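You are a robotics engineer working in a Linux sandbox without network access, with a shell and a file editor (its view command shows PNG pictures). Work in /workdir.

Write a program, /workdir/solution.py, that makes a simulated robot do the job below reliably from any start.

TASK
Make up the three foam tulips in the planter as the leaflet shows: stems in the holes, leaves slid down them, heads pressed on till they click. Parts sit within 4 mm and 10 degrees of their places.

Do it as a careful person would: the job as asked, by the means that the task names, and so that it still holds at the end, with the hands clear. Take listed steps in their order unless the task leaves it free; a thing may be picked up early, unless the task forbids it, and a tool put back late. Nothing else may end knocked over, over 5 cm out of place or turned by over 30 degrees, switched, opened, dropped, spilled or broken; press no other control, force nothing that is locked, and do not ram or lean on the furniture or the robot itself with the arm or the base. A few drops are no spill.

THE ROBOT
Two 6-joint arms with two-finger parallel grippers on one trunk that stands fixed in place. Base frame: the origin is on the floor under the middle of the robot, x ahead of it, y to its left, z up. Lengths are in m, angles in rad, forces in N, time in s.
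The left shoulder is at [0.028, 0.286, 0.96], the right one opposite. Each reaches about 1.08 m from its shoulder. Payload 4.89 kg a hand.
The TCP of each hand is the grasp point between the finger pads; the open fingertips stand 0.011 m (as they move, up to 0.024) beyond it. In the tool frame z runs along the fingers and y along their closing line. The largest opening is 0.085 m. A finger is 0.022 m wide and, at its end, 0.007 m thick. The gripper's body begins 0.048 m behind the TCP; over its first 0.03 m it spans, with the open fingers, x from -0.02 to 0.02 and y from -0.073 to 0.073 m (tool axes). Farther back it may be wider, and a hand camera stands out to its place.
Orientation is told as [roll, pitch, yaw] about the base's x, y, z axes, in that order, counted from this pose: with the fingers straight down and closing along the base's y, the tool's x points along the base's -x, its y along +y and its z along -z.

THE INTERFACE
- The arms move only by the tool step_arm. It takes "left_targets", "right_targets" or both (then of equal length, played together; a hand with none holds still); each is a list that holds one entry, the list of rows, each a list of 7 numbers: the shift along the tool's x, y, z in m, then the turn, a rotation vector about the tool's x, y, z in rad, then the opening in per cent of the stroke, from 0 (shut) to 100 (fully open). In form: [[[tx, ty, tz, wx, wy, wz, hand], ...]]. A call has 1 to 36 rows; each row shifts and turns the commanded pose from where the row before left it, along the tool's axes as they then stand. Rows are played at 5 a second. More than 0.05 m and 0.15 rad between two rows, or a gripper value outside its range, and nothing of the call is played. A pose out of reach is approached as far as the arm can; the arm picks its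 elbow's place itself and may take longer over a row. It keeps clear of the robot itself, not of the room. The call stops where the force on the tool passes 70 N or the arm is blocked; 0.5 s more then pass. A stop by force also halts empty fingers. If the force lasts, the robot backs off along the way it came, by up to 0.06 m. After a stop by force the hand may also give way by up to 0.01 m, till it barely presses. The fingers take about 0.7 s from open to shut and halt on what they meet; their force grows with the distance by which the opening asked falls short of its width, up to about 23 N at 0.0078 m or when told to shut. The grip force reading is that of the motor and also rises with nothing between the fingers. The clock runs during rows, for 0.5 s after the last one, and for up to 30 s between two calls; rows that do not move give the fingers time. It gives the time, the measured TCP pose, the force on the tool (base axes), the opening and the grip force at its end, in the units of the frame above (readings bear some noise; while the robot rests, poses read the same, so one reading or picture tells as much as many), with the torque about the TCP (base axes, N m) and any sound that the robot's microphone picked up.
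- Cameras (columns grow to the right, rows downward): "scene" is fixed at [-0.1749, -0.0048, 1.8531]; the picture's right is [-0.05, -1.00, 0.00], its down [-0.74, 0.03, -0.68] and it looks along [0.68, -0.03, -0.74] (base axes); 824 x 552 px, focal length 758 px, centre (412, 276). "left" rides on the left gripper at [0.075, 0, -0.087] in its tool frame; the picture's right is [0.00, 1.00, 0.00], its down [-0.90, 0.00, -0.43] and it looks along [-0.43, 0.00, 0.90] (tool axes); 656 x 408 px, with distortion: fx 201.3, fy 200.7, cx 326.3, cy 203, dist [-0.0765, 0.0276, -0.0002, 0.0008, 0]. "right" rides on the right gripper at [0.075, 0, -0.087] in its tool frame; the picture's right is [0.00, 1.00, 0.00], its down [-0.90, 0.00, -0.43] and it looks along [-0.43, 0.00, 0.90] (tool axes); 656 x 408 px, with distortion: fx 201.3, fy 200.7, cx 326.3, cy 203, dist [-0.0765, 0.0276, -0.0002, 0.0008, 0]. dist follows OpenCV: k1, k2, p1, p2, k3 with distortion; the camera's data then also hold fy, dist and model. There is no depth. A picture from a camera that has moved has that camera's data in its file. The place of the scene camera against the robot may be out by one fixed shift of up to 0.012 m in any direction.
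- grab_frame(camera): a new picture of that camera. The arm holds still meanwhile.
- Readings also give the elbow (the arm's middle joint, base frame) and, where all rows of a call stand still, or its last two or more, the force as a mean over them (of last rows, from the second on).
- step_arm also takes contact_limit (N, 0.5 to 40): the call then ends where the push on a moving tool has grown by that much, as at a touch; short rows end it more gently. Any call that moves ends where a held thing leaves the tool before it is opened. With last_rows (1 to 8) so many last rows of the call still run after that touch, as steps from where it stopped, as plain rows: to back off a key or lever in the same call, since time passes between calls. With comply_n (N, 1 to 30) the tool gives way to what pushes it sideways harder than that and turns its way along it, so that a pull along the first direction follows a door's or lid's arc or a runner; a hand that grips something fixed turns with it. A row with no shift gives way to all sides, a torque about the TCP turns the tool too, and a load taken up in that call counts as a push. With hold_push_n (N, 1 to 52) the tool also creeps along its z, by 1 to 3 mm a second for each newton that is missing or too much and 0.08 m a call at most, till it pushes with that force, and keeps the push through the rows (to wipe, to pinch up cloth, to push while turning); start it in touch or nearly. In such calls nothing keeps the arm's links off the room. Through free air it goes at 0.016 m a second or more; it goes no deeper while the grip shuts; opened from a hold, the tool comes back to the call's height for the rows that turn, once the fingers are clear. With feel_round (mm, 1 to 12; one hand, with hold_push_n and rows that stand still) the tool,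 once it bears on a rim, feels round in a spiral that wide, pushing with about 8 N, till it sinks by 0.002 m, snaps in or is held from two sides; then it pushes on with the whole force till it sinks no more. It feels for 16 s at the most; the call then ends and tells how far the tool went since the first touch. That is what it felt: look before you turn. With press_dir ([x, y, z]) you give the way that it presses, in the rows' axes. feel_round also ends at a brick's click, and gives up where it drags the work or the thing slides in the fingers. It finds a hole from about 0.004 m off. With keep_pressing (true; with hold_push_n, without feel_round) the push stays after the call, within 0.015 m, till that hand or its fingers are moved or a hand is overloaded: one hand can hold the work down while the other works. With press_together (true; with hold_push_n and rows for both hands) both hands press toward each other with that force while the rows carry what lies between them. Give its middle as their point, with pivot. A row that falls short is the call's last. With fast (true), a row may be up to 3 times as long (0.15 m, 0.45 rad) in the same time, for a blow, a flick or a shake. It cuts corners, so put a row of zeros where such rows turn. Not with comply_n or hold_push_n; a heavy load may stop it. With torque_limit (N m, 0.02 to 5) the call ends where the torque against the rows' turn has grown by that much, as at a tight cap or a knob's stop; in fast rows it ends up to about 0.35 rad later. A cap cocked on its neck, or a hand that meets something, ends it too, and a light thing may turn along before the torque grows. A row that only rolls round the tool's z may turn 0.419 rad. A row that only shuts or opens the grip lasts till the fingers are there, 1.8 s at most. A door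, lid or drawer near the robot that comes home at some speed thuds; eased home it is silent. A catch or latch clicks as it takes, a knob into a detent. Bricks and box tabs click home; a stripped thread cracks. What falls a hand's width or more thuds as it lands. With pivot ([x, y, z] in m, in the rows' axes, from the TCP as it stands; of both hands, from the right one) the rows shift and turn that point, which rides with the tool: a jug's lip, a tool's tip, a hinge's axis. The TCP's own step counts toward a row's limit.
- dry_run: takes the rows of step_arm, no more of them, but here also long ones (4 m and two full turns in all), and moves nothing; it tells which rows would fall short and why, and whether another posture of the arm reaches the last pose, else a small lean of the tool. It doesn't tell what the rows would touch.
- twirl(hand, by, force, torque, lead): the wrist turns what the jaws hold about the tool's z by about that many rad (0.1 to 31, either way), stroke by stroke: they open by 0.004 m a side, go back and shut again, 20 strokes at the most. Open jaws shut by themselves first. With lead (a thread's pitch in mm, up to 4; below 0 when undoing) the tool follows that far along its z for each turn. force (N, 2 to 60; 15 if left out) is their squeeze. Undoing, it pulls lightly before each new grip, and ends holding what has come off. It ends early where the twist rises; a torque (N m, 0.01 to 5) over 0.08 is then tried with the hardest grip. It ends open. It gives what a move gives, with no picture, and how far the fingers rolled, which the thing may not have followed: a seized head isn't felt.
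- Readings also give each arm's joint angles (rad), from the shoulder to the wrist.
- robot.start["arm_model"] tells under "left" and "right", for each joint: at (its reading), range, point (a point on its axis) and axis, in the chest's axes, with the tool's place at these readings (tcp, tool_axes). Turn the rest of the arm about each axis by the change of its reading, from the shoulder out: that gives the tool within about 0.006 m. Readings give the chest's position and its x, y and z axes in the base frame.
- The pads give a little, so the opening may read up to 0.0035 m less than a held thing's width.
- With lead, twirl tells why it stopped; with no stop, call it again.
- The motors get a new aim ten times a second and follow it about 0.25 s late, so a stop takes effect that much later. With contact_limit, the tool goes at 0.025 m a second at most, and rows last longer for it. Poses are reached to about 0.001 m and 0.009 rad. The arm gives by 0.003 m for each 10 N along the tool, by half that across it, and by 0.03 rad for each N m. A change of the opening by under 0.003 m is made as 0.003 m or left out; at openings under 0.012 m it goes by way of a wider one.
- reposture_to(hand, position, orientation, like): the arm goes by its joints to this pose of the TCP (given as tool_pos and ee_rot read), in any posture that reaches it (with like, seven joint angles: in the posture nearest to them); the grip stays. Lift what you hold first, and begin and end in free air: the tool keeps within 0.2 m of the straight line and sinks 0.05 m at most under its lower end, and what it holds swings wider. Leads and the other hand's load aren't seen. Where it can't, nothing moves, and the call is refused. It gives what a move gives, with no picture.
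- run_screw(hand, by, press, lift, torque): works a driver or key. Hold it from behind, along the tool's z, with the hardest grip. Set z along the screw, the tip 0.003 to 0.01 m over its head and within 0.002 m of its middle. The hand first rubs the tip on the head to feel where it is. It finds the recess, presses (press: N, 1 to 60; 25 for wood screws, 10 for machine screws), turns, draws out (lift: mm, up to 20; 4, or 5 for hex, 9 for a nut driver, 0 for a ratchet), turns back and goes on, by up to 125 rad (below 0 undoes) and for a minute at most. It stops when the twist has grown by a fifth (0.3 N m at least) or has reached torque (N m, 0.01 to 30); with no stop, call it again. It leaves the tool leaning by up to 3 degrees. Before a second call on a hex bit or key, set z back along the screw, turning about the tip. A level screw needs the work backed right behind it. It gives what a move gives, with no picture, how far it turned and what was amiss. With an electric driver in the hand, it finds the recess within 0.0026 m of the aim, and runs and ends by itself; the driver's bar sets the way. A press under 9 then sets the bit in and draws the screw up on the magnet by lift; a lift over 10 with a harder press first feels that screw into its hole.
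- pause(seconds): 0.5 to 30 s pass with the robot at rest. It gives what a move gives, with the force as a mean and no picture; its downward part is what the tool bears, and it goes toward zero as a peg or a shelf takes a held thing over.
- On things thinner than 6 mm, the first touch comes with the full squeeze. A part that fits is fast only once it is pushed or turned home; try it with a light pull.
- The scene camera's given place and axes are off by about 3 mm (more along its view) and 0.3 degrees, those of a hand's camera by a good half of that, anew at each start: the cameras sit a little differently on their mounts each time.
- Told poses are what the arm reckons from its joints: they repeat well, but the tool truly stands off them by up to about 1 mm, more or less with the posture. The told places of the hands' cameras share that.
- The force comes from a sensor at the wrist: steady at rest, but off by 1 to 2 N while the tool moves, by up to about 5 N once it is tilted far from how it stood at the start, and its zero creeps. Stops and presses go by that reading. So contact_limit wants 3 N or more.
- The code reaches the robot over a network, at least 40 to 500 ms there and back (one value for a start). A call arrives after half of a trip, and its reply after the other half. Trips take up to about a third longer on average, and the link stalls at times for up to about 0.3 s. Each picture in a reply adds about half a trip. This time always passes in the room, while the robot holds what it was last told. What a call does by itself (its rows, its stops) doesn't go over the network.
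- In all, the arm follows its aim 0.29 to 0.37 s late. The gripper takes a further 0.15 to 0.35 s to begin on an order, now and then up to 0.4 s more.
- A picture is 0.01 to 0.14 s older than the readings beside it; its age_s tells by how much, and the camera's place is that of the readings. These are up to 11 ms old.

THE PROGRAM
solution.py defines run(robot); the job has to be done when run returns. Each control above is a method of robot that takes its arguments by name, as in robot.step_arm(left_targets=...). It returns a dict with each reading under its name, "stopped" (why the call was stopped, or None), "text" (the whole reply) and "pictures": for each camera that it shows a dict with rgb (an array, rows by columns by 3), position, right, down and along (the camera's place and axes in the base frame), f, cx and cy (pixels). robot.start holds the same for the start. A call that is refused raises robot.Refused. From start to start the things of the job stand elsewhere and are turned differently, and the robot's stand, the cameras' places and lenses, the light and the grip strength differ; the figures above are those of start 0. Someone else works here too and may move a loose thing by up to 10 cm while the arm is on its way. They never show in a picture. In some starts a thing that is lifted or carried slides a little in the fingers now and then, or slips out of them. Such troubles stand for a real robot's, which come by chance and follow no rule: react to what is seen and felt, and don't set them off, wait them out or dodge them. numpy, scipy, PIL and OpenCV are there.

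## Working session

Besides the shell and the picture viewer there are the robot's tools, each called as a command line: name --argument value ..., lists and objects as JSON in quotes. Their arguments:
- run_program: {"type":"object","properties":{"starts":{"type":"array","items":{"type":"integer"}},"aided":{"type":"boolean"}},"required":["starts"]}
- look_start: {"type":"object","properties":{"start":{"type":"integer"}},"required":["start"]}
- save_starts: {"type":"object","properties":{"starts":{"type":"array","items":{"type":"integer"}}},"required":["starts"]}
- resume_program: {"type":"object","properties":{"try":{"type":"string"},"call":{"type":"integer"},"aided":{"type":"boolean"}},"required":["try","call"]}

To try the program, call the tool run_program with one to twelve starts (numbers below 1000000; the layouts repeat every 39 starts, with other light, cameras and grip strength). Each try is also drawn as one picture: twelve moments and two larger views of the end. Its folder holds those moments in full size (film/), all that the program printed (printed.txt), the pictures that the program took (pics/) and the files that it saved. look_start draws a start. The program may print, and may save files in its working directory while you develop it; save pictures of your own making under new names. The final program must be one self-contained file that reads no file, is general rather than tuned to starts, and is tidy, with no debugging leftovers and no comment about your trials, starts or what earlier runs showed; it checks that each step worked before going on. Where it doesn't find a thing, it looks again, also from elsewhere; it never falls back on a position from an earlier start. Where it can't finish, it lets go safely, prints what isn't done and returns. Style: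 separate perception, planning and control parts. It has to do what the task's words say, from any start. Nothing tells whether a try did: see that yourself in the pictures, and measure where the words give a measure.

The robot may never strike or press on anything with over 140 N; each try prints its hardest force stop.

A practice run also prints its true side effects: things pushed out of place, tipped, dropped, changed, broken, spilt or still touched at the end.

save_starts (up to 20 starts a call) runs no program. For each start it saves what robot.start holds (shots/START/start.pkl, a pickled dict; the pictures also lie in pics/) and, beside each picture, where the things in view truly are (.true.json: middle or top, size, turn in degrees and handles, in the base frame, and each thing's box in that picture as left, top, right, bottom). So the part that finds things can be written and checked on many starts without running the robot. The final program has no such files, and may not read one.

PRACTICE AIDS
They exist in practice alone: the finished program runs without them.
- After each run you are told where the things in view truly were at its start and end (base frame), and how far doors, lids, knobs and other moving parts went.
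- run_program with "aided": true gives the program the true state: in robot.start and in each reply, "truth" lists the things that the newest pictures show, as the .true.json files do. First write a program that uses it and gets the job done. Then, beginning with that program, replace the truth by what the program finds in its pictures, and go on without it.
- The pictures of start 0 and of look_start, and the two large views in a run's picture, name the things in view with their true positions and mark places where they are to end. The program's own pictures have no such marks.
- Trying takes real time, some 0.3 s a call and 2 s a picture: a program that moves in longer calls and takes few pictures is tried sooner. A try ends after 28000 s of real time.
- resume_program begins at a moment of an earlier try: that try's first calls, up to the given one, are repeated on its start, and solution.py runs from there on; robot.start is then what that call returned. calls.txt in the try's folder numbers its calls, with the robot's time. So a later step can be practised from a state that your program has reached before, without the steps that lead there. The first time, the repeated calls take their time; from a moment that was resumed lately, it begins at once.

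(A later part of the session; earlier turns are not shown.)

View /workdir/view/sheet0.png

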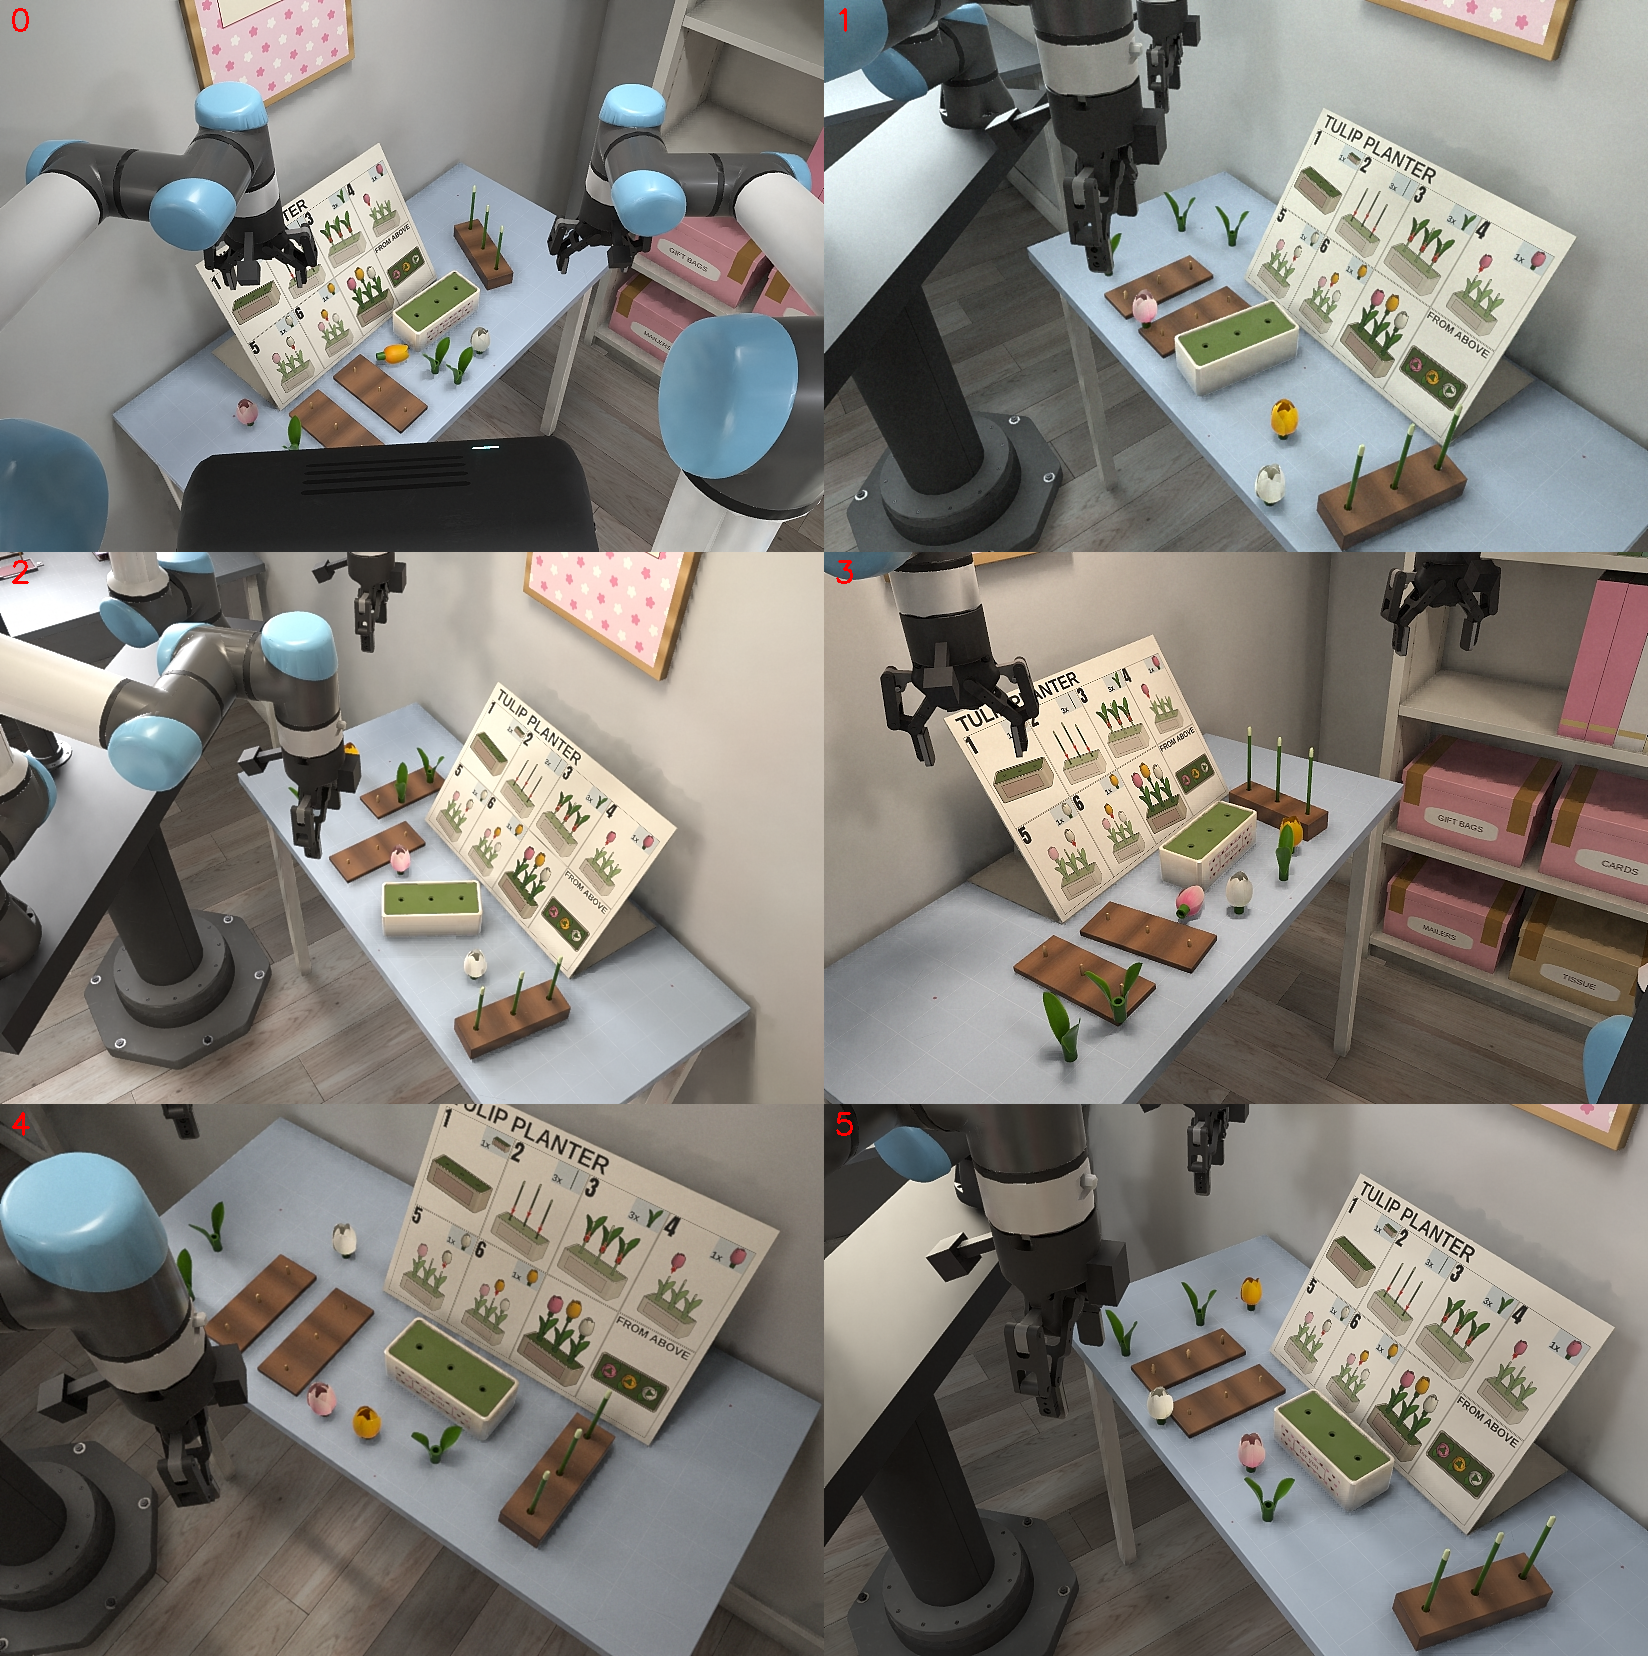

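View /workdir/view/sheet1.png

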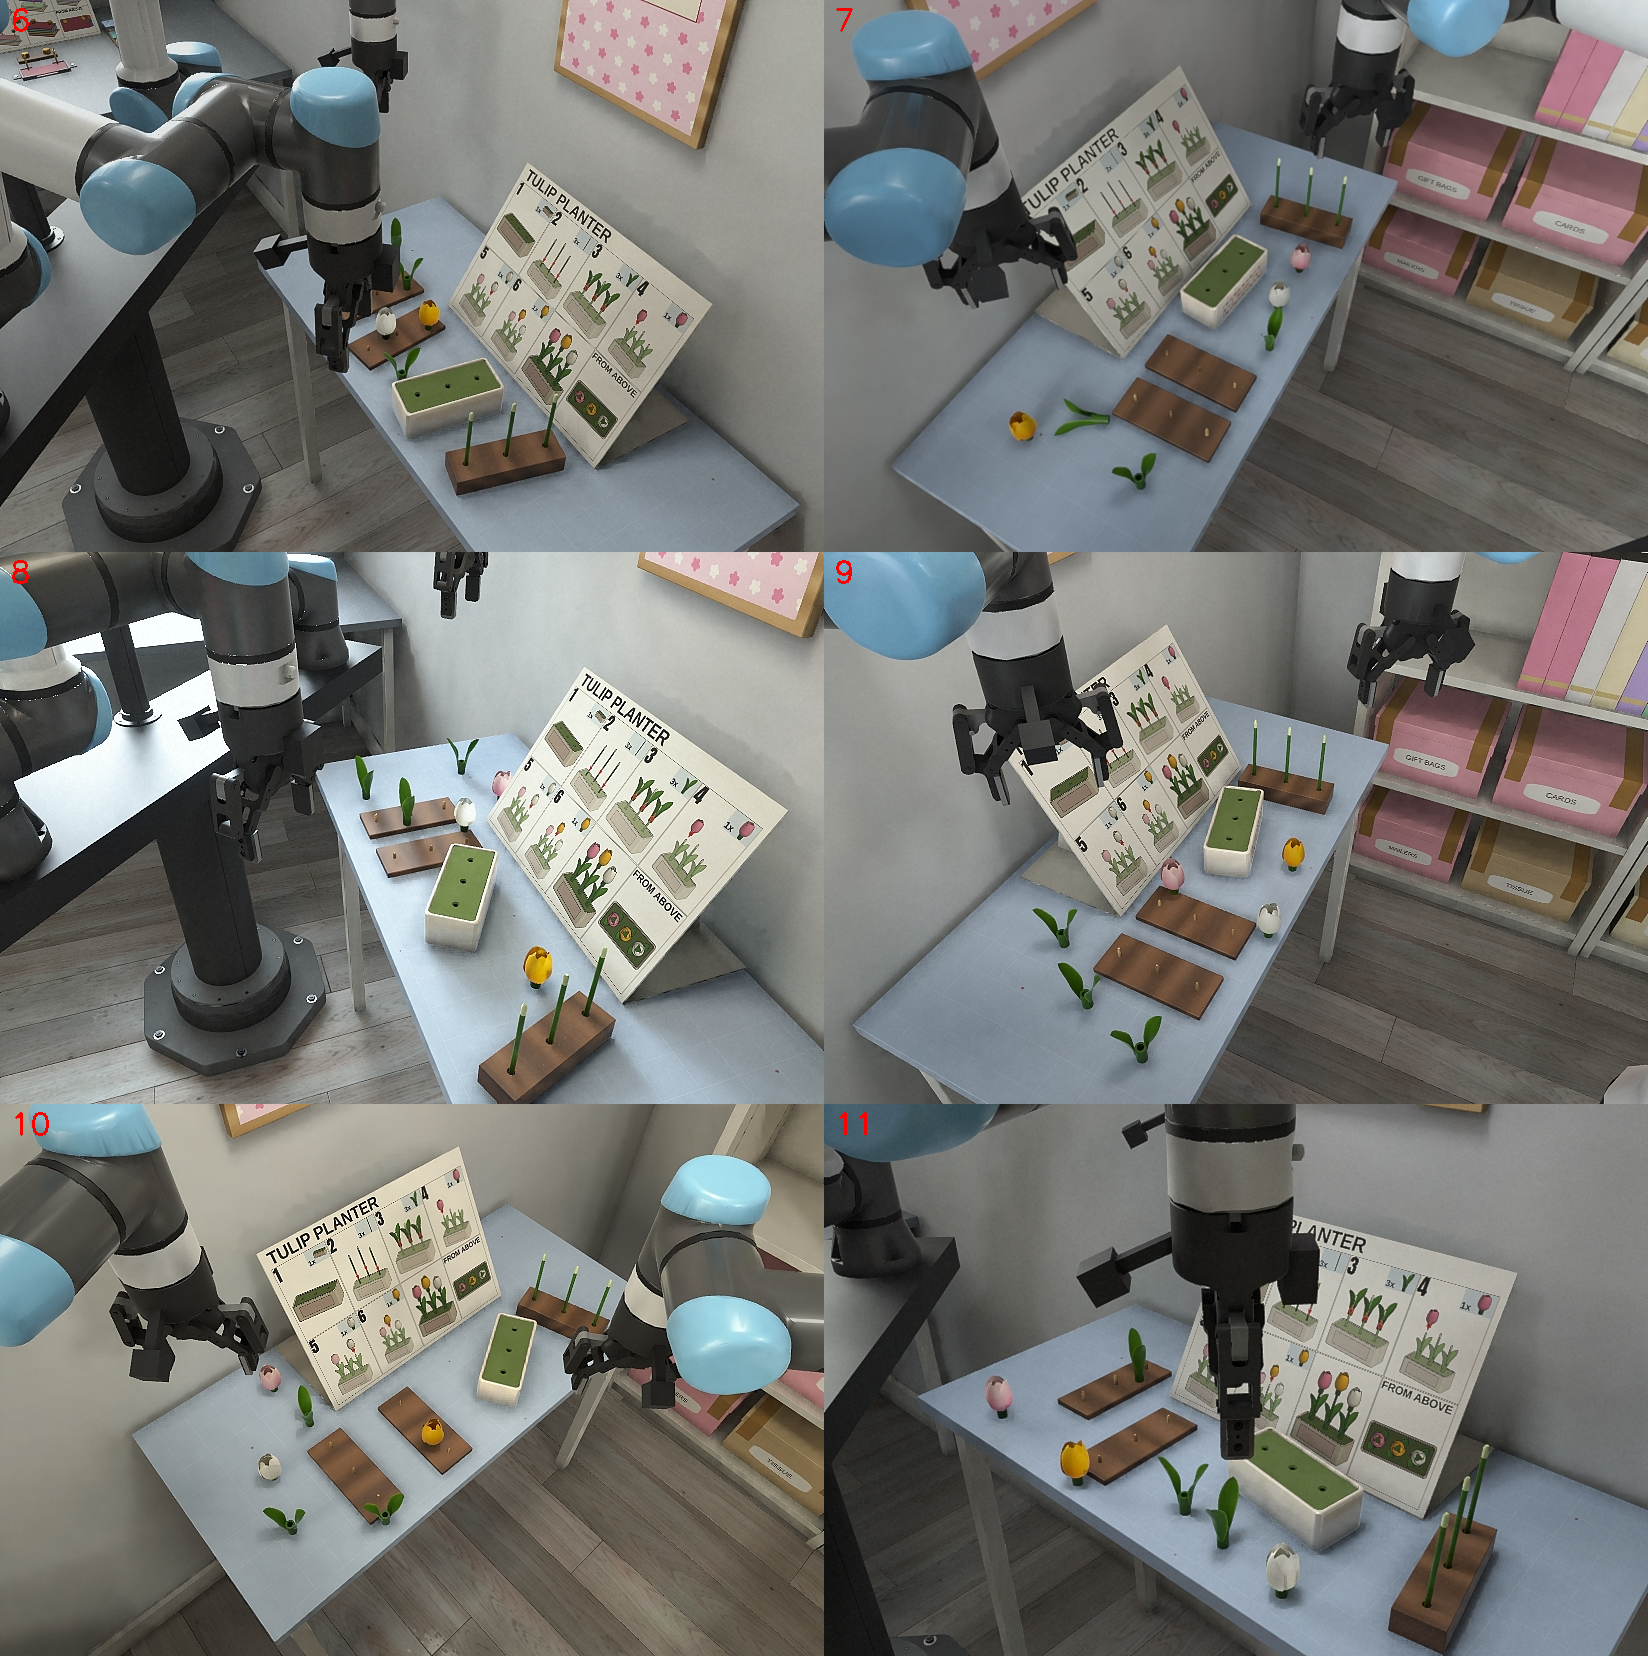

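View /workdir/view/sheet3.png

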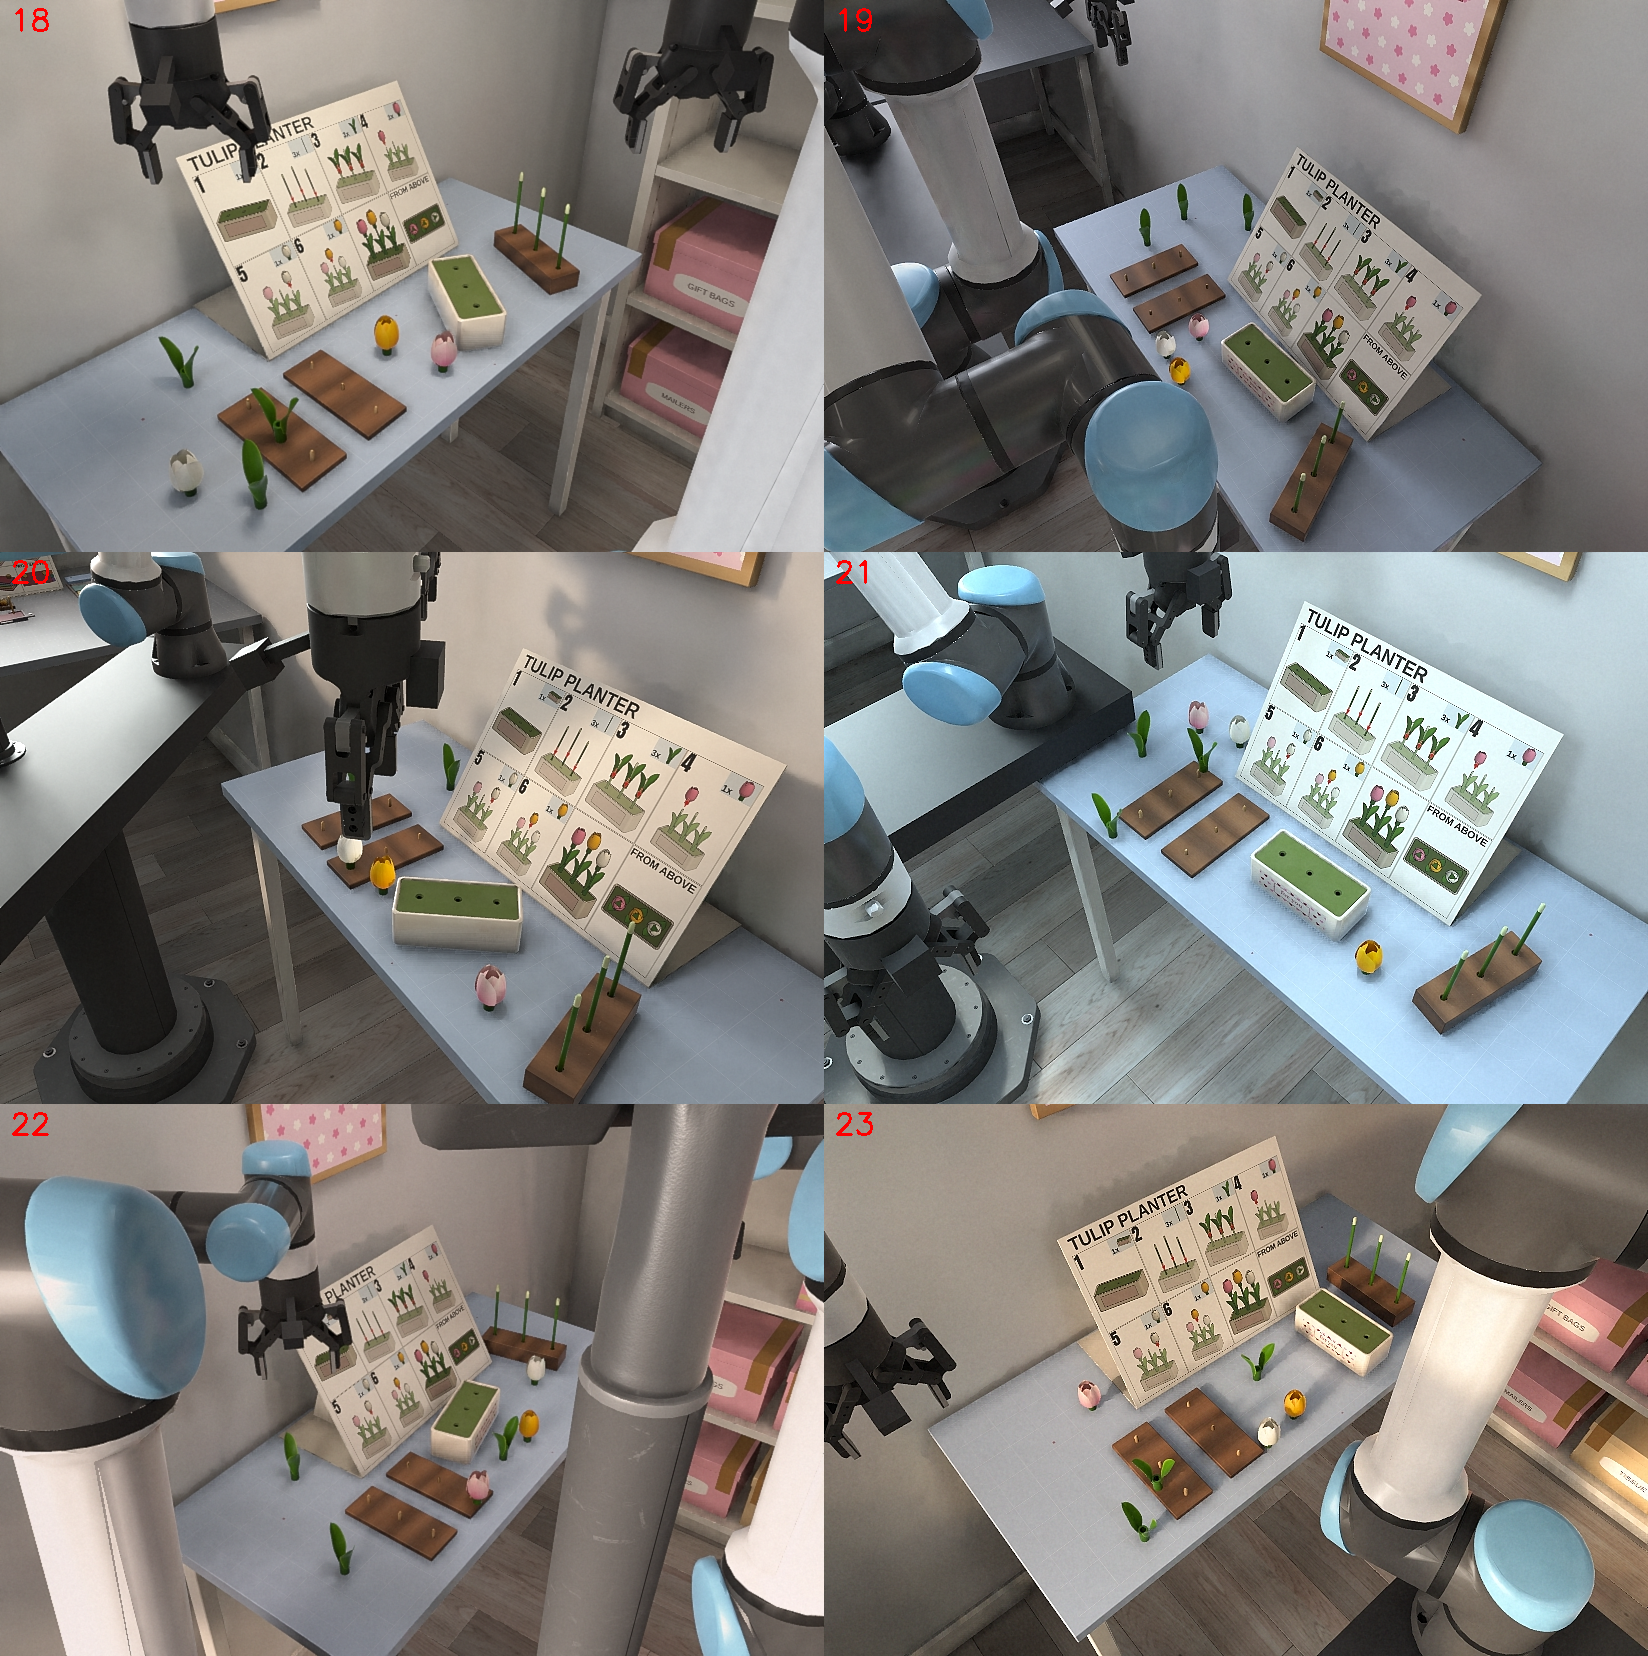

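```bash
cd /workdir; cat > dev/truth.py <<'E'
import json,numpy as np
def truth(s):
    T=[]
    for c in ('scene','left','right'):
        for t in json.load(open(f'/workdir/shots/{s}/pics/000_{c}.true.json'))['things']:
            if not any(u['name']==t['name'] and u['centre']==t['centre'] for u in T): T.append(t)
    return T
if __name__=='__main__':
  keys=set()
  for s in range(40):
    T=truth(s)
    for t in T: keys|=set(t)
    g=lambda n:[t for t in T if t['name']==n]
    f=lambda t:'(%.2f %.2f %.3f y%d t%d)'%(*t['centre'],t['yaw'],t['tilt'])
    print(s,len(T),'P',*map(f,g('tulip planter')),'LF',*map(f,g('leaflet')),'R',*map(f,g('stem rack')))
    print('    L',*map(f,g('tulip leaf sleeve')),'H',*map(f,g('tulip head')))
  print(keys, {(t['name'],tuple(t['size'])) for s in range(40) for t in truth(s)})
E
python3 dev/truth.py
```

```text
0 14 P (0.74 -0.09 0.749 y-50 t0) LF (0.77 0.12 0.853 y-44 t0) R (0.90 -0.19 0.736 y-71 t0)
    L (0.47 0.16 0.757 y-10 t0) (0.62 -0.08 0.757 y128 t0) (0.60 -0.12 0.757 y-50 t0) H (0.53 0.25 0.750 y-90 t0) (0.65 -0.00 0.738 y-173 t98) (0.67 -0.16 0.750 y-104 t0)
1 13 P (0.69 -0.16 0.749 y-143 t0) LF R (0.90 -0.36 0.736 y-58 t0)
    L (0.64 0.13 0.757 y-9 t0) (0.45 0.02 0.757 y-148 t0) (0.55 0.16 0.757 y-11 t0) H (0.54 -0.11 0.760 y111 t0) (0.76 -0.28 0.750 y9 t0) (0.75 -0.38 0.750 y-91 t0)
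2 14 P (0.70 -0.18 0.749 y-167 t0) LF (0.86 -0.04 0.853 y-46 t0) R (0.86 -0.35 0.736 y-54 t0)
    L (0.64 0.15 0.767 y-17 t0) (0.60 0.08 0.767 y96 t0) (0.43 0.02 0.757 y-167 t0) H (0.63 -0.09 0.750 y156 t0) (0.47 0.17 0.750 y-1 t0) (0.79 -0.28 0.750 y54 t0)
3 14 P (0.75 -0.10 0.749 y-44 t0) LF (0.86 0.05 0.853 y-44 t0) R (0.85 -0.23 0.736 y-54 t0)
    L (0.68 -0.19 0.757 y-23 t0) (0.46 0.06 0.767 y91 t0) (0.42 0.12 0.757 y35 t0) H (0.63 -0.04 0.737 y-145 t97) (0.75 -0.22 0.750 y-138 t0) (0.62 -0.11 0.750 y-164 t0)
4 13 P (0.82 -0.15 0.749 y-47 t0) LF R (0.92 -0.30 0.736 y-47 t0)
    L (0.78 -0.25 0.757 y-178 t0) (0.48 0.05 0.757 y-113 t0) (0.52 0.14 0.757 y-141 t0) H (0.65 -0.16 0.750 y-88 t0) (0.70 -0.20 0.750 y97 t0) (0.71 0.10 0.750 y14 t0)
5 13 P (0.74 -0.07 0.749 y-44 t0) LF (0.84 0.06 0.853 y-45 t0) R
    L (0.40 0.10 0.757 y160 t0) (0.50 0.19 0.757 y170 t0) (0.68 -0.17 0.757 y-169 t0) H (0.64 -0.10 0.750 y-149 t0) (0.58 0.25 0.750 y180 t0) (0.50 -0.04 0.750 y-163 t0)
6 13 P (0.73 -0.16 0.749 y-146 t0) LF R (0.84 -0.25 0.736 y-61 t0)
    L (0.65 -0.12 0.757 y25 t0) (0.60 0.11 0.767 y4 t0) (0.55 0.21 0.757 y108 t0) H (0.46 0.18 0.750 y-93 t0) (0.66 0.01 0.760 y111 t0) (0.60 -0.03 0.760 y-29 t0)
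7 14 P (0.73 -0.06 0.749 y-51 t0) LF (0.85 0.05 0.853 y-47 t0) R (0.84 -0.25 0.736 y-40 t0)
    L (0.43 0.15 0.757 y-81 t0) (0.59 -0.10 0.757 y137 t0) (0.55 0.21 0.729 y161 t87) H (0.74 -0.20 0.750 y-23 t0) (0.55 0.29 0.750 y-104 t0) (0.67 -0.14 0.750 y89 t0)
8 14 P (0.68 -0.15 0.749 y-79 t0) LF (0.84 -0.00 0.853 y-45 t0) R (0.86 -0.33 0.736 y-25 t0)
    L (0.40 0.05 0.757 y-30 t0) (0.52 0.21 0.757 y22 t0) (0.51 0.00 0.767 y132 t0) H (0.63 0.15 0.750 y69 t0) (0.82 -0.23 0.750 y-72 t0) (0.61 0.03 0.760 y118 t0)
9 14 P (0.76 -0.20 0.749 y-29 t0) LF (0.88 -0.06 0.853 y-45 t0) R (0.86 -0.33 0.736 y-40 t0)
    L (0.43 0.04 0.757 y94 t0) (0.53 0.09 0.757 y-130 t0) (0.64 0.11 0.757 y-109 t0) H (0.68 -0.07 0.760 y40 t0) (0.68 -0.27 0.750 y-75 t0) (0.56 -0.18 0.750 y155 t0)
10 13 P (0.81 -0.23 0.749 y166 t0) LF R (0.93 -0.34 0.736 y-29 t0)
    L (0.48 0.11 0.757 y92 t0) (0.67 0.12 0.757 y-162 t0) (0.50 -0.03 0.757 y114 t0) H (0.74 0.19 0.750 y-179 t0) (0.64 -0.10 0.760 y118 t0) (0.57 0.16 0.750 y83 t0)
11 14 P (0.74 -0.22 0.749 y124 t0) LF (0.81 -0.04 0.853 y-45 t0) R (0.88 -0.36 0.736 y-36 t0)
    L (0.65 -0.28 0.757 y63 t0) (0.61 -0.22 0.757 y162 t0) (0.54 0.08 0.767 y106 t0) H (0.35 0.01 0.750 y152 t0) (0.48 -0.16 0.750 y-176 t0) (0.71 -0.36 0.750 y-41 t0)
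12 14 P (0.74 -0.20 0.749 y100 t0) LF (0.84 -0.01 0.853 y-45 t0) R (0.87 -0.36 0.736 y-46 t0)
    L (0.44 0.16 0.757 y59 t0) (0.46 -0.03 0.767 y-122 t0) (0.58 0.11 0.757 y143 t0) H (0.55 -0.10 0.760 y178 t0) (0.66 -0.08 0.750 y-89 t0) (0.62 -0.15 0.750 y-117 t0)
13 13 P (0.78 -0.12 0.749 y-43 t0) LF (0.90 -0.02 0.853 y-46 t0) R
    L (0.75 -0.20 0.757 y-179 t0) (0.43 0.03 0.757 y-41 t0) (0.53 0.01 0.767 y-59 t0) H (0.88 -0.21 0.750 y39 t0) (0.54 0.14 0.750 y-121 t0) (0.67 0.13 0.750 y-5 t0)
14 14 P (0.71 -0.10 0.749 y-45 t0) LF (0.81 0.03 0.853 y-45 t0) R (0.83 -0.30 0.736 y-38 t0)
    L (0.36 0.12 0.729 y-141 t87) (0.54 0.22 0.757 y90 t0) (0.44 0.13 0.767 y126 t0) H (0.59 -0.09 0.750 y156 t0) (0.75 -0.27 0.750 y163 t0) (0.68 -0.20 0.750 y47 t0)
15 14 P (0.66 -0.12 0.749 y-30 t0) LF (0.86 0.04 0.853 y-44 t0) R (0.87 -0.28 0.736 y-58 t0)
    L (0.43 0.02 0.757 y158 t0) (0.55 0.28 0.757 y176 t0) (0.50 0.19 0.757 y41 t0) H (0.54 -0.03 0.760 y-27 t0) (0.82 -0.15 0.750 y-12 t0) (0.77 -0.19 0.750 y-84 t0)
16 13 P (0.80 -0.26 0.749 y115 t0) LF (0.89 -0.05 0.853 y-46 t0) R
    L (0.50 -0.10 0.757 y5 t0) (0.56 -0.02 0.767 y163 t0) (0.64 0.09 0.757 y63 t0) H (0.47 0.07 0.750 y-57 t0) (0.64 -0.11 0.760 y24 t0) (0.41 0.05 0.750 y141 t0)
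17 13 P (0.75 -0.22 0.749 y137 t0) LF (0.80 0.04 0.853 y-46 t0) R
    L (0.43 0.00 0.767 y83 t0) (0.61 -0.15 0.757 y30 t0) (0.66 -0.09 0.757 y-19 t0) H (0.65 -0.24 0.750 y94 t0) (0.48 0.14 0.750 y-88 t0) (0.55 -0.06 0.760 y121 t0)
18 13 P (0.74 -0.23 0.749 y12 t0) LF (0.86 -0.02 0.853 y-45 t0) R
    L (0.61 0.16 0.757 y-112 t0) (0.41 0.04 0.757 y22 t0) (0.50 0.02 0.767 y71 t0) H (0.62 -0.18 0.750 y-11 t0) (0.66 -0.11 0.750 y163 t0) (0.43 0.12 0.750 y-21 t0)
19 12 P (0.52 -0.63 0.749 y-84 t0) LF R (0.47 -0.82 0.736 y-64 t0)
    L (0.71 -0.28 0.757 y67 t0) (0.61 -0.18 0.757 y69 t0) (0.50 -0.21 0.757 y-118 t0) H (0.47 -0.49 0.750 y-45 t0) (0.39 -0.55 0.750 y-5 t0) (0.40 -0.49 0.750 y59 t0)
20 14 P (0.71 -0.19 0.749 y-175 t0) LF (0.86 -0.03 0.853 y-44 t0) R (0.87 -0.34 0.736 y-28 t0)
    L (0.51 0.04 0.767 y36 t0) (0.48 0.14 0.757 y-78 t0) (0.65 0.16 0.757 y121 t0) H (0.76 -0.31 0.750 y-97 t0) (0.59 -0.13 0.750 y-152 t0) (0.54 -0.09 0.760 y-45 t0)
21 13 P (0.62 0.49 0.749 y2 t0) LF (0.59 0.68 0.853 y1 t0) R
    L (0.33 0.56 0.767 y7 t0) (0.23 0.51 0.757 y-67 t0) (0.33 0.36 0.757 y-172 t0) H (0.25 0.62 0.750 y-138 t0) (0.76 0.45 0.750 y64 t0) (0.33 0.65 0.750 y26 t0)
22 13 P (0.71 -0.12 0.749 y-32 t0) LF (0.83 -0.01 0.853 y-44 t0) R
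    L (0.42 0.12 0.757 y-153 t0) (0.64 0.18 0.757 y-168 t0) (0.63 -0.17 0.757 y128 t0) H (0.53 -0.10 0.760 y-51 t0) (0.67 -0.22 0.750 y131 t0) (0.84 -0.28 0.750 y123 t0)
23 12 P (0.52 -0.69 0.749 y-177 t0) LF R (0.57 -0.81 0.736 y-90 t0)
    L (0.50 -0.27 0.767 y48 t0) (0.56 -0.52 0.757 y75 t0) (0.45 -0.20 0.757 y-165 t0) H (0.70 -0.28 0.750 y127 t0) (0.46 -0.52 0.750 y-124 t0) (0.45 -0.45 0.750 y-176 t0)
24 14 P (0.81 -0.17 0.749 y-39 t0) LF (0.91 -0.01 0.853 y-45 t0) R (0.91 -0.32 0.736 y-32 t0)
    L (0.45 0.05 0.757 y98 t0) (0.53 0.08 0.739 y-45 t72) (0.64 0.13 0.757 y99 t0) H (0.58 -0.08 0.760 y-118 t0) (0.67 0.00 0.760 y176 t0) (0.70 -0.20 0.750 y89 t0)
25 14 P (0.78 -0.25 0.749 y47 t0) LF (0.80 0.03 0.853 y-45 t0) R (0.87 -0.37 0.736 y-78 t0)
    L (0.69 -0.07 0.757 y-40 t0) (0.66 -0.25 0.757 y108 t0) (0.53 0.19 0.757 y-158 t0) H (0.47 0.13 0.750 y36 t0) (0.72 -0.19 0.750 y132 t0) (0.58 -0.15 0.750 y23 t0)
26 13 P (0.76 -0.08 0.749 y127 t0) LF (0.84 0.06 0.853 y-45 t0) R
    L (0.64 0.27 0.757 y25 t0) (0.49 0.12 0.767 y64 t0) (0.41 0.13 0.757 y28 t0) H (0.73 -0.22 0.750 y68 t0) (0.65 -0.14 0.750 y131 t0) (0.48 -0.03 0.750 y-130 t0)
27 14 P (0.80 -0.25 0.749 y-144 t0) LF (0.84 -0.01 0.853 y-45 t0) R (0.90 -0.35 0.736 y-60 t0)
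    L (0.65 -0.21 0.757 y-85 t0) (0.52 0.01 0.767 y-31 t0) (0.57 0.19 0.757 y-51 t0) H (0.67 -0.08 0.750 y151 t0) (0.37 0.08 0.750 y-147 t0) (0.75 -0.16 0.750 y-110 t0)
28 14 P (0.64 -0.14 0.749 y157 t0) LF (0.80 0.03 0.853 y-45 t0) R (0.84 -0.31 0.736 y-58 t0)
    L (0.39 0.00 0.757 y-86 t0) (0.48 0.08 0.767 y-46 t0) (0.59 0.21 0.757 y142 t0) H (0.50 -0.08 0.760 y-59 t0) (0.76 -0.27 0.750 y-9 t0) (0.80 -0.21 0.750 y-27 t0)
29 13 P (0.74 -0.17 0.749 y45 t0) LF (0.89 -0.01 0.853 y-46 t0) R (0.88 -0.29 0.736 y-36 t0)
    L (0.51 0.00 0.767 y-131 t0) (0.65 0.13 0.733 y-43 t80) (0.67 0.17 0.757 y159 t0) H (0.64 -0.04 0.760 y-59 t0) (0.43 0.09 0.750 y118 t0) (0.51 0.10 0.750 y118 t0)
30 13 P (0.85 -0.26 0.749 y-145 t0) LF (0.93 -0.04 0.853 y-46 t0) R
    L (0.69 0.10 0.757 y-153 t0) (0.56 0.16 0.757 y90 t0) (0.71 -0.22 0.757 y-81 t0) H (0.78 -0.18 0.750 y-63 t0) (0.76 -0.10 0.750 y-68 t0) (0.68 -0.16 0.750 y-61 t0)
31 12 P (0.82 -0.24 0.749 y-137 t0) LF R
    L (0.47 0.02 0.767 y86 t0) (0.56 0.18 0.757 y42 t0) (0.45 0.17 0.757 y26 t0) H (0.65 0.20 0.750 y167 t0) (0.66 -0.08 0.750 y-123 t0) (0.76 -0.12 0.750 y-62 t0)
32 14 P (0.76 -0.25 0.749 y-162 t0) LF (0.84 -0.00 0.853 y-45 t0) R (0.89 -0.36 0.736 y-70 t0)
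    L (0.68 -0.19 0.757 y-145 t0) (0.64 0.18 0.757 y-3 t0) (0.51 0.04 0.767 y71 t0) H (0.64 -0.10 0.750 y86 t0) (0.39 0.06 0.750 y-172 t0) (0.53 0.16 0.750 y130 t0)
33 13 P (0.72 -0.13 0.749 y-45 t0) LF (0.85 -0.02 0.853 y-46 t0) R
    L (0.63 -0.21 0.757 y-114 t0) (0.52 0.17 0.757 y78 t0) (0.62 0.17 0.757 y9 t0) H (0.37 0.08 0.750 y122 t0) (0.82 -0.30 0.750 y36 t0) (0.75 -0.27 0.750 y146 t0)
34 14 P (0.71 -0.18 0.749 y135 t0) LF (0.83 -0.07 0.853 y-46 t0) R (0.80 -0.34 0.736 y-15 t0)
    L (0.41 0.07 0.757 y58 t0) (0.52 0.13 0.757 y20 t0) (0.47 -0.04 0.767 y-115 t0) H (0.65 -0.25 0.750 y27 t0) (0.61 -0.07 0.760 y-141 t0) (0.58 -0.21 0.750 y-102 t0)
35 13 P (0.76 -0.09 0.749 y-53 t0) LF R (0.92 -0.29 0.736 y-25 t0)
    L (0.47 0.10 0.757 y29 t0) (0.61 0.09 0.767 y84 t0) (0.56 0.21 0.757 y-8 t0) H (0.73 -0.25 0.750 y126 t0) (0.66 -0.13 0.750 y-2 t0) (0.58 -0.04 0.760 y72 t0)
36 14 P (0.71 -0.14 0.749 y133 t0) LF (0.84 -0.01 0.853 y-45 t0) R (0.87 -0.35 0.736 y-70 t0)
    L (0.61 0.18 0.757 y-138 t0) (0.44 0.10 0.757 y-138 t0) (0.52 0.16 0.757 y157 t0) H (0.58 -0.16 0.750 y-143 t0) (0.77 -0.27 0.750 y152 t0) (0.65 -0.22 0.750 y-159 t0)
37 12 P (0.83 -0.22 0.749 y-142 t0) LF R
    L (0.73 -0.17 0.757 y-174 t0) (0.70 0.21 0.757 y130 t0) (0.66 0.14 0.757 y-64 t0) H (0.76 -0.09 0.750 y-108 t0) (0.65 -0.03 0.760 y-82 t0) (0.46 0.10 0.750 y-39 t0)
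38 14 P (0.75 -0.25 0.749 y94 t0) LF (0.82 -0.00 0.853 y-47 t0) R (0.87 -0.36 0.736 y-58 t0)
    L (0.42 0.00 0.757 y-78 t0) (0.43 0.10 0.757 y-72 t0) (0.54 0.09 0.767 y-146 t0) H (0.50 0.15 0.750 y-26 t0) (0.55 -0.09 0.760 y22 t0) (0.62 -0.19 0.750 y120 t0)
39 13 P (0.74 -0.09 0.749 y-50 t0) LF (0.77 0.12 0.853 y-44 t0) R
    L (0.47 0.16 0.757 y-10 t0) (0.62 -0.08 0.757 y128 t0) (0.60 -0.12 0.757 y-50 t0) H (0.53 0.24 0.750 y-90 t0) (0.65 -0.00 0.738 y-173 t98) (0.67 -0.16 0.750 y-104 t0)
{'box', 'size', 'centre', 'tilt', 'foot_top_z', 'yaw', 'name'} {('flower board', (0.07, 0.168, 0.02)), ('tulip head', (0.035, 0.035, 0.06)), ('tulip leaf sleeve', (0.064, 0.019, 0.075)), ('tulip planter', (0.164, 0.074, 0.058)), ('tulip stem', (0.006, 0.006, 0.14)), ('leaf board', (0.07, 0.168, 0.026)), ('stem rack', (0.056, 0.168, 0.032)), ('leaflet', (0.42, 0.193, 0.265))}
```

```bash
cd /workdir; cat > dev/base.py <<'E'
import numpy as np, cv2, pickle, time
from scipy.spatial.transform import Rotation as Rot
R0=np.diag([-1.,1,-1])
def rz(a): return Rot.from_rotvec([0,0,a]).as_matrix()
def ry(a): return Rot.from_rotvec([0,a,0]).as_matrix()
def rx(a): return Rot.from_rotvec([a,0,0]).as_matrix()
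def ori(yaw,pitch=0,roll=0): return rz(yaw)@ry(pitch)@rx(roll)@R0
class Arm:
    def __init__(s,robot,side):
        s.robot=robot; s.side=side; s.grip=100; s.take(robot.start); s.sync()
    def take(s,r):
        s.r=r
        s.p=np.array(r[s.side+'_tool_pos']); s.R=Rot.from_euler('xyz',r[s.side+'_ee_rot']).as_matrix()@R0
        s.gap=r[s.side+'_finger_gap']; s.F=np.array(r[s.side+'_wrist_force'])
    def sync(s): s.cp=s.p.copy(); s.cR=s.R.copy()
    def rows(s,p,R,step,turn,p0,R0_,grip):
        rv=Rot.from_matrix(R0_.T@R).as_rotvec()
        n=int(max(1,np.ceil(np.linalg.norm(p-p0)/step),np.ceil(np.linalg.norm(rv)/turn)))
        out=[];Rc=R0_
        for i in range(n):
            out.append([*map(float,Rc.T@(p-p0)/n),*map(float,rv/n),float(grip)])
            Rc=Rc@Rot.from_rotvec(rv/n).as_matrix()
        return out
    def play(s,rows,**kw):
        for i in range(0,len(rows),36):
            r=s.robot.step_arm(**{s.side+'_targets':[rows[i:i+36]]},**kw); s.take(r)
            if r['stopped']: break
        return r
    def move(s,p,R=None,step=.04,turn=.14,hold=0,**kw):
        p=np.array(p,float); R=s.cR if R is None else R
        rows=s.rows(p,R,step,turn,s.cp,s.cR,s.grip)+[[0]*6+[s.grip]]*hold
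        r=s.play(rows,**kw)
        s.cp=p;s.cR=R
        if r['stopped']: s.sync()
        print('move',np.round(p,4),'err',np.round((s.p-p)*1e3,1),np.round(np.degrees(Rot.from_matrix(s.R@R.T).as_rotvec()),2),'F',s.F,'gap',s.gap,'t',r['clock'],r['stopped'],list(r.get('pictures',{})))
        return r
    def hand(s,gap):
        s.grip=float(np.clip(gap/.085*100,0,100)); r=s.play([[0]*6+[s.grip]]*2)
        print('hand',gap,s.gap,r[s.side+'_grip_force'],r['clock'],r['stopped']); return r
    def shot(s,name=None):
        r=s.robot.grab_frame(camera=s.side)
        if name: pickle.dump(r,open(name+'.pkl','wb'))
        return r
    def lookpose(s,target,dist,yaw,pitch=0):
        R=ori(yaw,pitch); along=R@np.array([-.43,0,.903])
        return np.array(target)-along*dist-R@np.array([.075,0,-.087]),R
E
cat dev/base.py > solution.py; cat >> solution.py <<'E'
def run(robot):
    print(robot.start.get('truth'))
    print([m for m in dir(robot) if not m.startswith('_')])
    L=Arm(robot,'left'); A=Arm(robot,'right')
    L.move([.40,.45,1.1])
    print(L.r['text'])
    T={}
    for t in robot.start['truth'] if isinstance(robot.start['truth'],list) else robot.start['truth']['things']: T.setdefault(t['name'],[]).append(t)
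    lf=np.array([.768,.117,.853]); y=np.radians(46); n=np.array([np.cos(y),np.sin(y),0]); u=np.array([np.sin(y),-np.cos(y),0])
    A.move([.62,-.05,1.05],ori(y))
    r=A.shot('a0'); print(r.keys(), r['text'])
    for k,(du,dz,d) in enumerate([(0,0,.2),(.15,-.05,.14),(.05,-.05,.14),(-.05,-.05,.14),(-.15,-.05,.14),(.05,.04,.14),(-.1,.04,.14)]):
        tg=lf+u*du+np.array([0,0,dz])+n*(dz*.6-.01)
        p,R=A.lookpose(tg,d+.02,y,-.45)
        A.move(p,R,hold=1); A.shot(f'lf{k}')
    A.move([.65,-.1,1.0],ori(y))
    for k,(tg,d,yaw) in enumerate([([.744,-.089,.778],.17,40),([.744,-.089,.778],.17,0),([.666,-.164,.76],.17,40),([.61,-.1,.76],.18,40),([.847,-.215,.83],.19,0)]):
        p,R=A.lookpose(tg,d,np.radians(yaw))
        A.move(p+[0,0,.05],R);A.move(p,R,hold=1); A.shot(f'o{k}'); A.move(p+[0,0,.05],R)
E
```

```text
(no output)
```

run_program --starts '[0]' --aided true

```text
start 0: the program ran to its end; ended at 48 s after 38 calls; force stops 0; side effects: none; picture: runs/004_start0/film.png
truly, at the start (base frame, m): tulip planter middle [0.744, -0.089, 0.749], turned -50.0 degrees; tulip stem middle [0.847, -0.215, 0.796], turned -71.0 degrees; tulip stem middle [0.905, -0.195, 0.796], turned -71.0 degrees; tulip stem middle [0.964, -0.175, 0.796], turned -71.0 degrees; tulip leaf sleeve middle [0.465, 0.163, 0.757], turned -10.0 degrees; tulip leaf sleeve middle [0.625, -0.079, 0.757], turned 128.0 degrees; tulip leaf sleeve middle [0.601, -0.118, 0.757], turned -50.0 degrees; tulip head middle [0.531, 0.246, 0.75], turned -90.0 degrees; tulip head middle [0.654, -0.003, 0.738], turned -173.0 degrees; tulip head middle [0.666, -0.164, 0.75], turned -104.0 degrees; leaf board middle [0.506, 0.096, 0.733], turned -45.0 degrees; leaflet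 middle [0.768, 0.117, 0.853], turned -44.0 degrees; flower board middle [0.581, 0.022, 0.73], turned -45.0 degrees; stem rack middle [0.904, -0.194, 0.736], turned -71.0 degrees
truly, at the end (base frame, m): tulip planter middle [0.744, -0.089, 0.749], turned -50.0 degrees; tulip stem middle [0.847, -0.215, 0.796], turned -71.0 degrees; tulip stem middle [0.905, -0.195, 0.796], turned -71.0 degrees; tulip stem middle [0.964, -0.175, 0.796], turned -71.0 degrees; tulip leaf sleeve middle [0.465, 0.163, 0.757], turned -10.0 degrees; tulip leaf sleeve middle [0.625, -0.079, 0.757], turned 128.0 degrees; tulip leaf sleeve middle [0.601, -0.118, 0.757], turned -50.0 degrees; tulip head middle [0.531, 0.246, 0.75], turned -90.0 degrees; tulip head middle [0.654, -0.003, 0.738], turned -173.0 degrees; tulip head middle [0.666, -0.164, 0.75], turned -104.0 degrees; stem rack middle [0.904, -0.194, 0.736], turned -71.0 degrees; leaflet middle [0.768, 0.117, 0.853], turned -44.0 degrees; flower board middle [0.581, 0.022, 0.73], turned -45.0 degrees
 0.8575] err [ 0.4 -0.3  0.1] [ 0.11  0.11 -0.2 ] F [-0.4  1.   1. ] gap 0.0853 t 9.8 None []
move [0.7627 0.0395 0.8575] err [-0.4 -0.4  0.1] [ 0.11  0.11 -0.2 ] F [-0.5  0.4  1. ] gap 0.0853 t 11.8 None []
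move [0.6908 0.109  0.8575] err [ 0.3 -0.5  0.1] [ 0.11  0.11 -0.2 ] F [0.  0.5 0.6] gap 0.0853 t 13.7 None []
move [0.6188 0.1785 0.8575] err [ 0.3 -0.1  0.5] [ 0.11  0.11 -0.2 ] F [0.2 0.6 0.4] gap 0.0853 t 15.7 None []
move [0.8002 0.0784 0.9475] err [-0.  -0.7 -0.2] [ 0.11  0.11 -0.2 ] F [-1.2  1.2  0.6] gap 0.0853 t 18.3 None []
move [0.6923 0.1826 0.9475] err [ 0.3 -0.4  0.3] [ 0.11  0.11 -0.2 ] F [-0.2  0.4  0.7] gap 0.0853 t 20.5 None []
move [ 0.65 -0.1   1.  ] err [ 0.  -0.6  0.6] [ 0.53 -0.03 -0.22] F [0.7 0.3 0.5] gap 0.0853 t 23.2 None []
move [ 0.7455 -0.0878  0.8945] err [-0.1 -0.  -0. ] [ 0.04  0.04 -0.18] F [0.2 0.2 0.8] gap 0.0853 t 24.9 None []
move [ 0.7455 -0.0878  0.8445] err [-0.3  0.2  0.5] [ 0.07 -0.09 -0.12] F [0.4 0.4 0.7] gap 0.0853 t 26.5 None []
move [ 0.7455 -0.0878  0.8945] err [-0.5 -0.2  0.2] [ 0.11 -0.13 -0.18] F [-0.4  0.1  0.4] gap 0.0853 t 28.1 None []
move [ 0.7459 -0.089   0.8945] err [ 0.1 -0.7  0.3] [ 0.   -0.11  0.11] F [-0.1  0.3  0.4] gap 0.0853 t 29.9 None []
move [ 0.7459 -0.089   0.8445] err [ 0.  -0.3  0.1] [-0.11 -0.11  0.17] F [-0.1 -0.1  0.7] gap 0.0853 t 31.4 None []
move [ 0.7459 -0.089   0.8945] err [ 0.1 -0.2  0.5] [ 0.   -0.17  0.17] F [ 0.   0.  -0.3] gap 0.0853 t 33.2 None []
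move [ 0.6675 -0.1628  0.8765] err [-0.2 -0.   0.2] [ 0.02 -0.21 -0.01] F [0.5 0.5 0.3] gap 0.0853 t 35.1 None []
move [ 0.6675 -0.1628  0.8265] err [-0.1  0.1 -0.3] [-0.09 -0.07 -0.12] F [0.3 0.2 0.7] gap 0.0853 t 36.6 None []
move [ 0.6675 -0.1628  0.8765] err [-0.4 -0.  -0. ] [-0.1  -0.23 -0.12] F [ 0.2  0.3 -0.1] gap 0.0853 t 38.2 None []
move [ 0.6082 -0.1015  0.8855] err [-0.1 -0.6  0.4] [-0.15 -0.27 -0.07] F [ 0.1 -0.3 -0.1] gap 0.0853 t 39.7 None []
move [ 0.6082 -0.1015  0.8355] err [0.  0.  0.1] [-0.09 -0.07 -0.01] F [-0.1 -0.2  0.7] gap 0.0853 t 41.2 None []
move [ 0.6082 -0.1015  0.8855] err [-0.2 -0.1  0.3] [ 0.    0.   -0.01] F [ 0.  -0.4 -0.1] gap 0.0853 t 42.8 None []
move [ 0.8403 -0.215   0.9646] err [ 0.3 -0.4 -0.5] [ 0.23  0.23 -0.  ] F [ 0.1  0.3 -0.1] gap 0.0853 t 45.1 None []
move [ 0.8403 -0.215   0.9146] err [ 0.  -0.6  0.1] [0.17 0.   0.11] F [ 0.9 -0.1  0.6] gap 0.0853 t 46.6 None []
move [ 0.8403 -0.215   0.9646] err [ 0.  -0.5 -0.3] [0.17 0.   0.11] F [-0.2 -0.1 -0.3] gap 0.0853 t 48.3 None []
```

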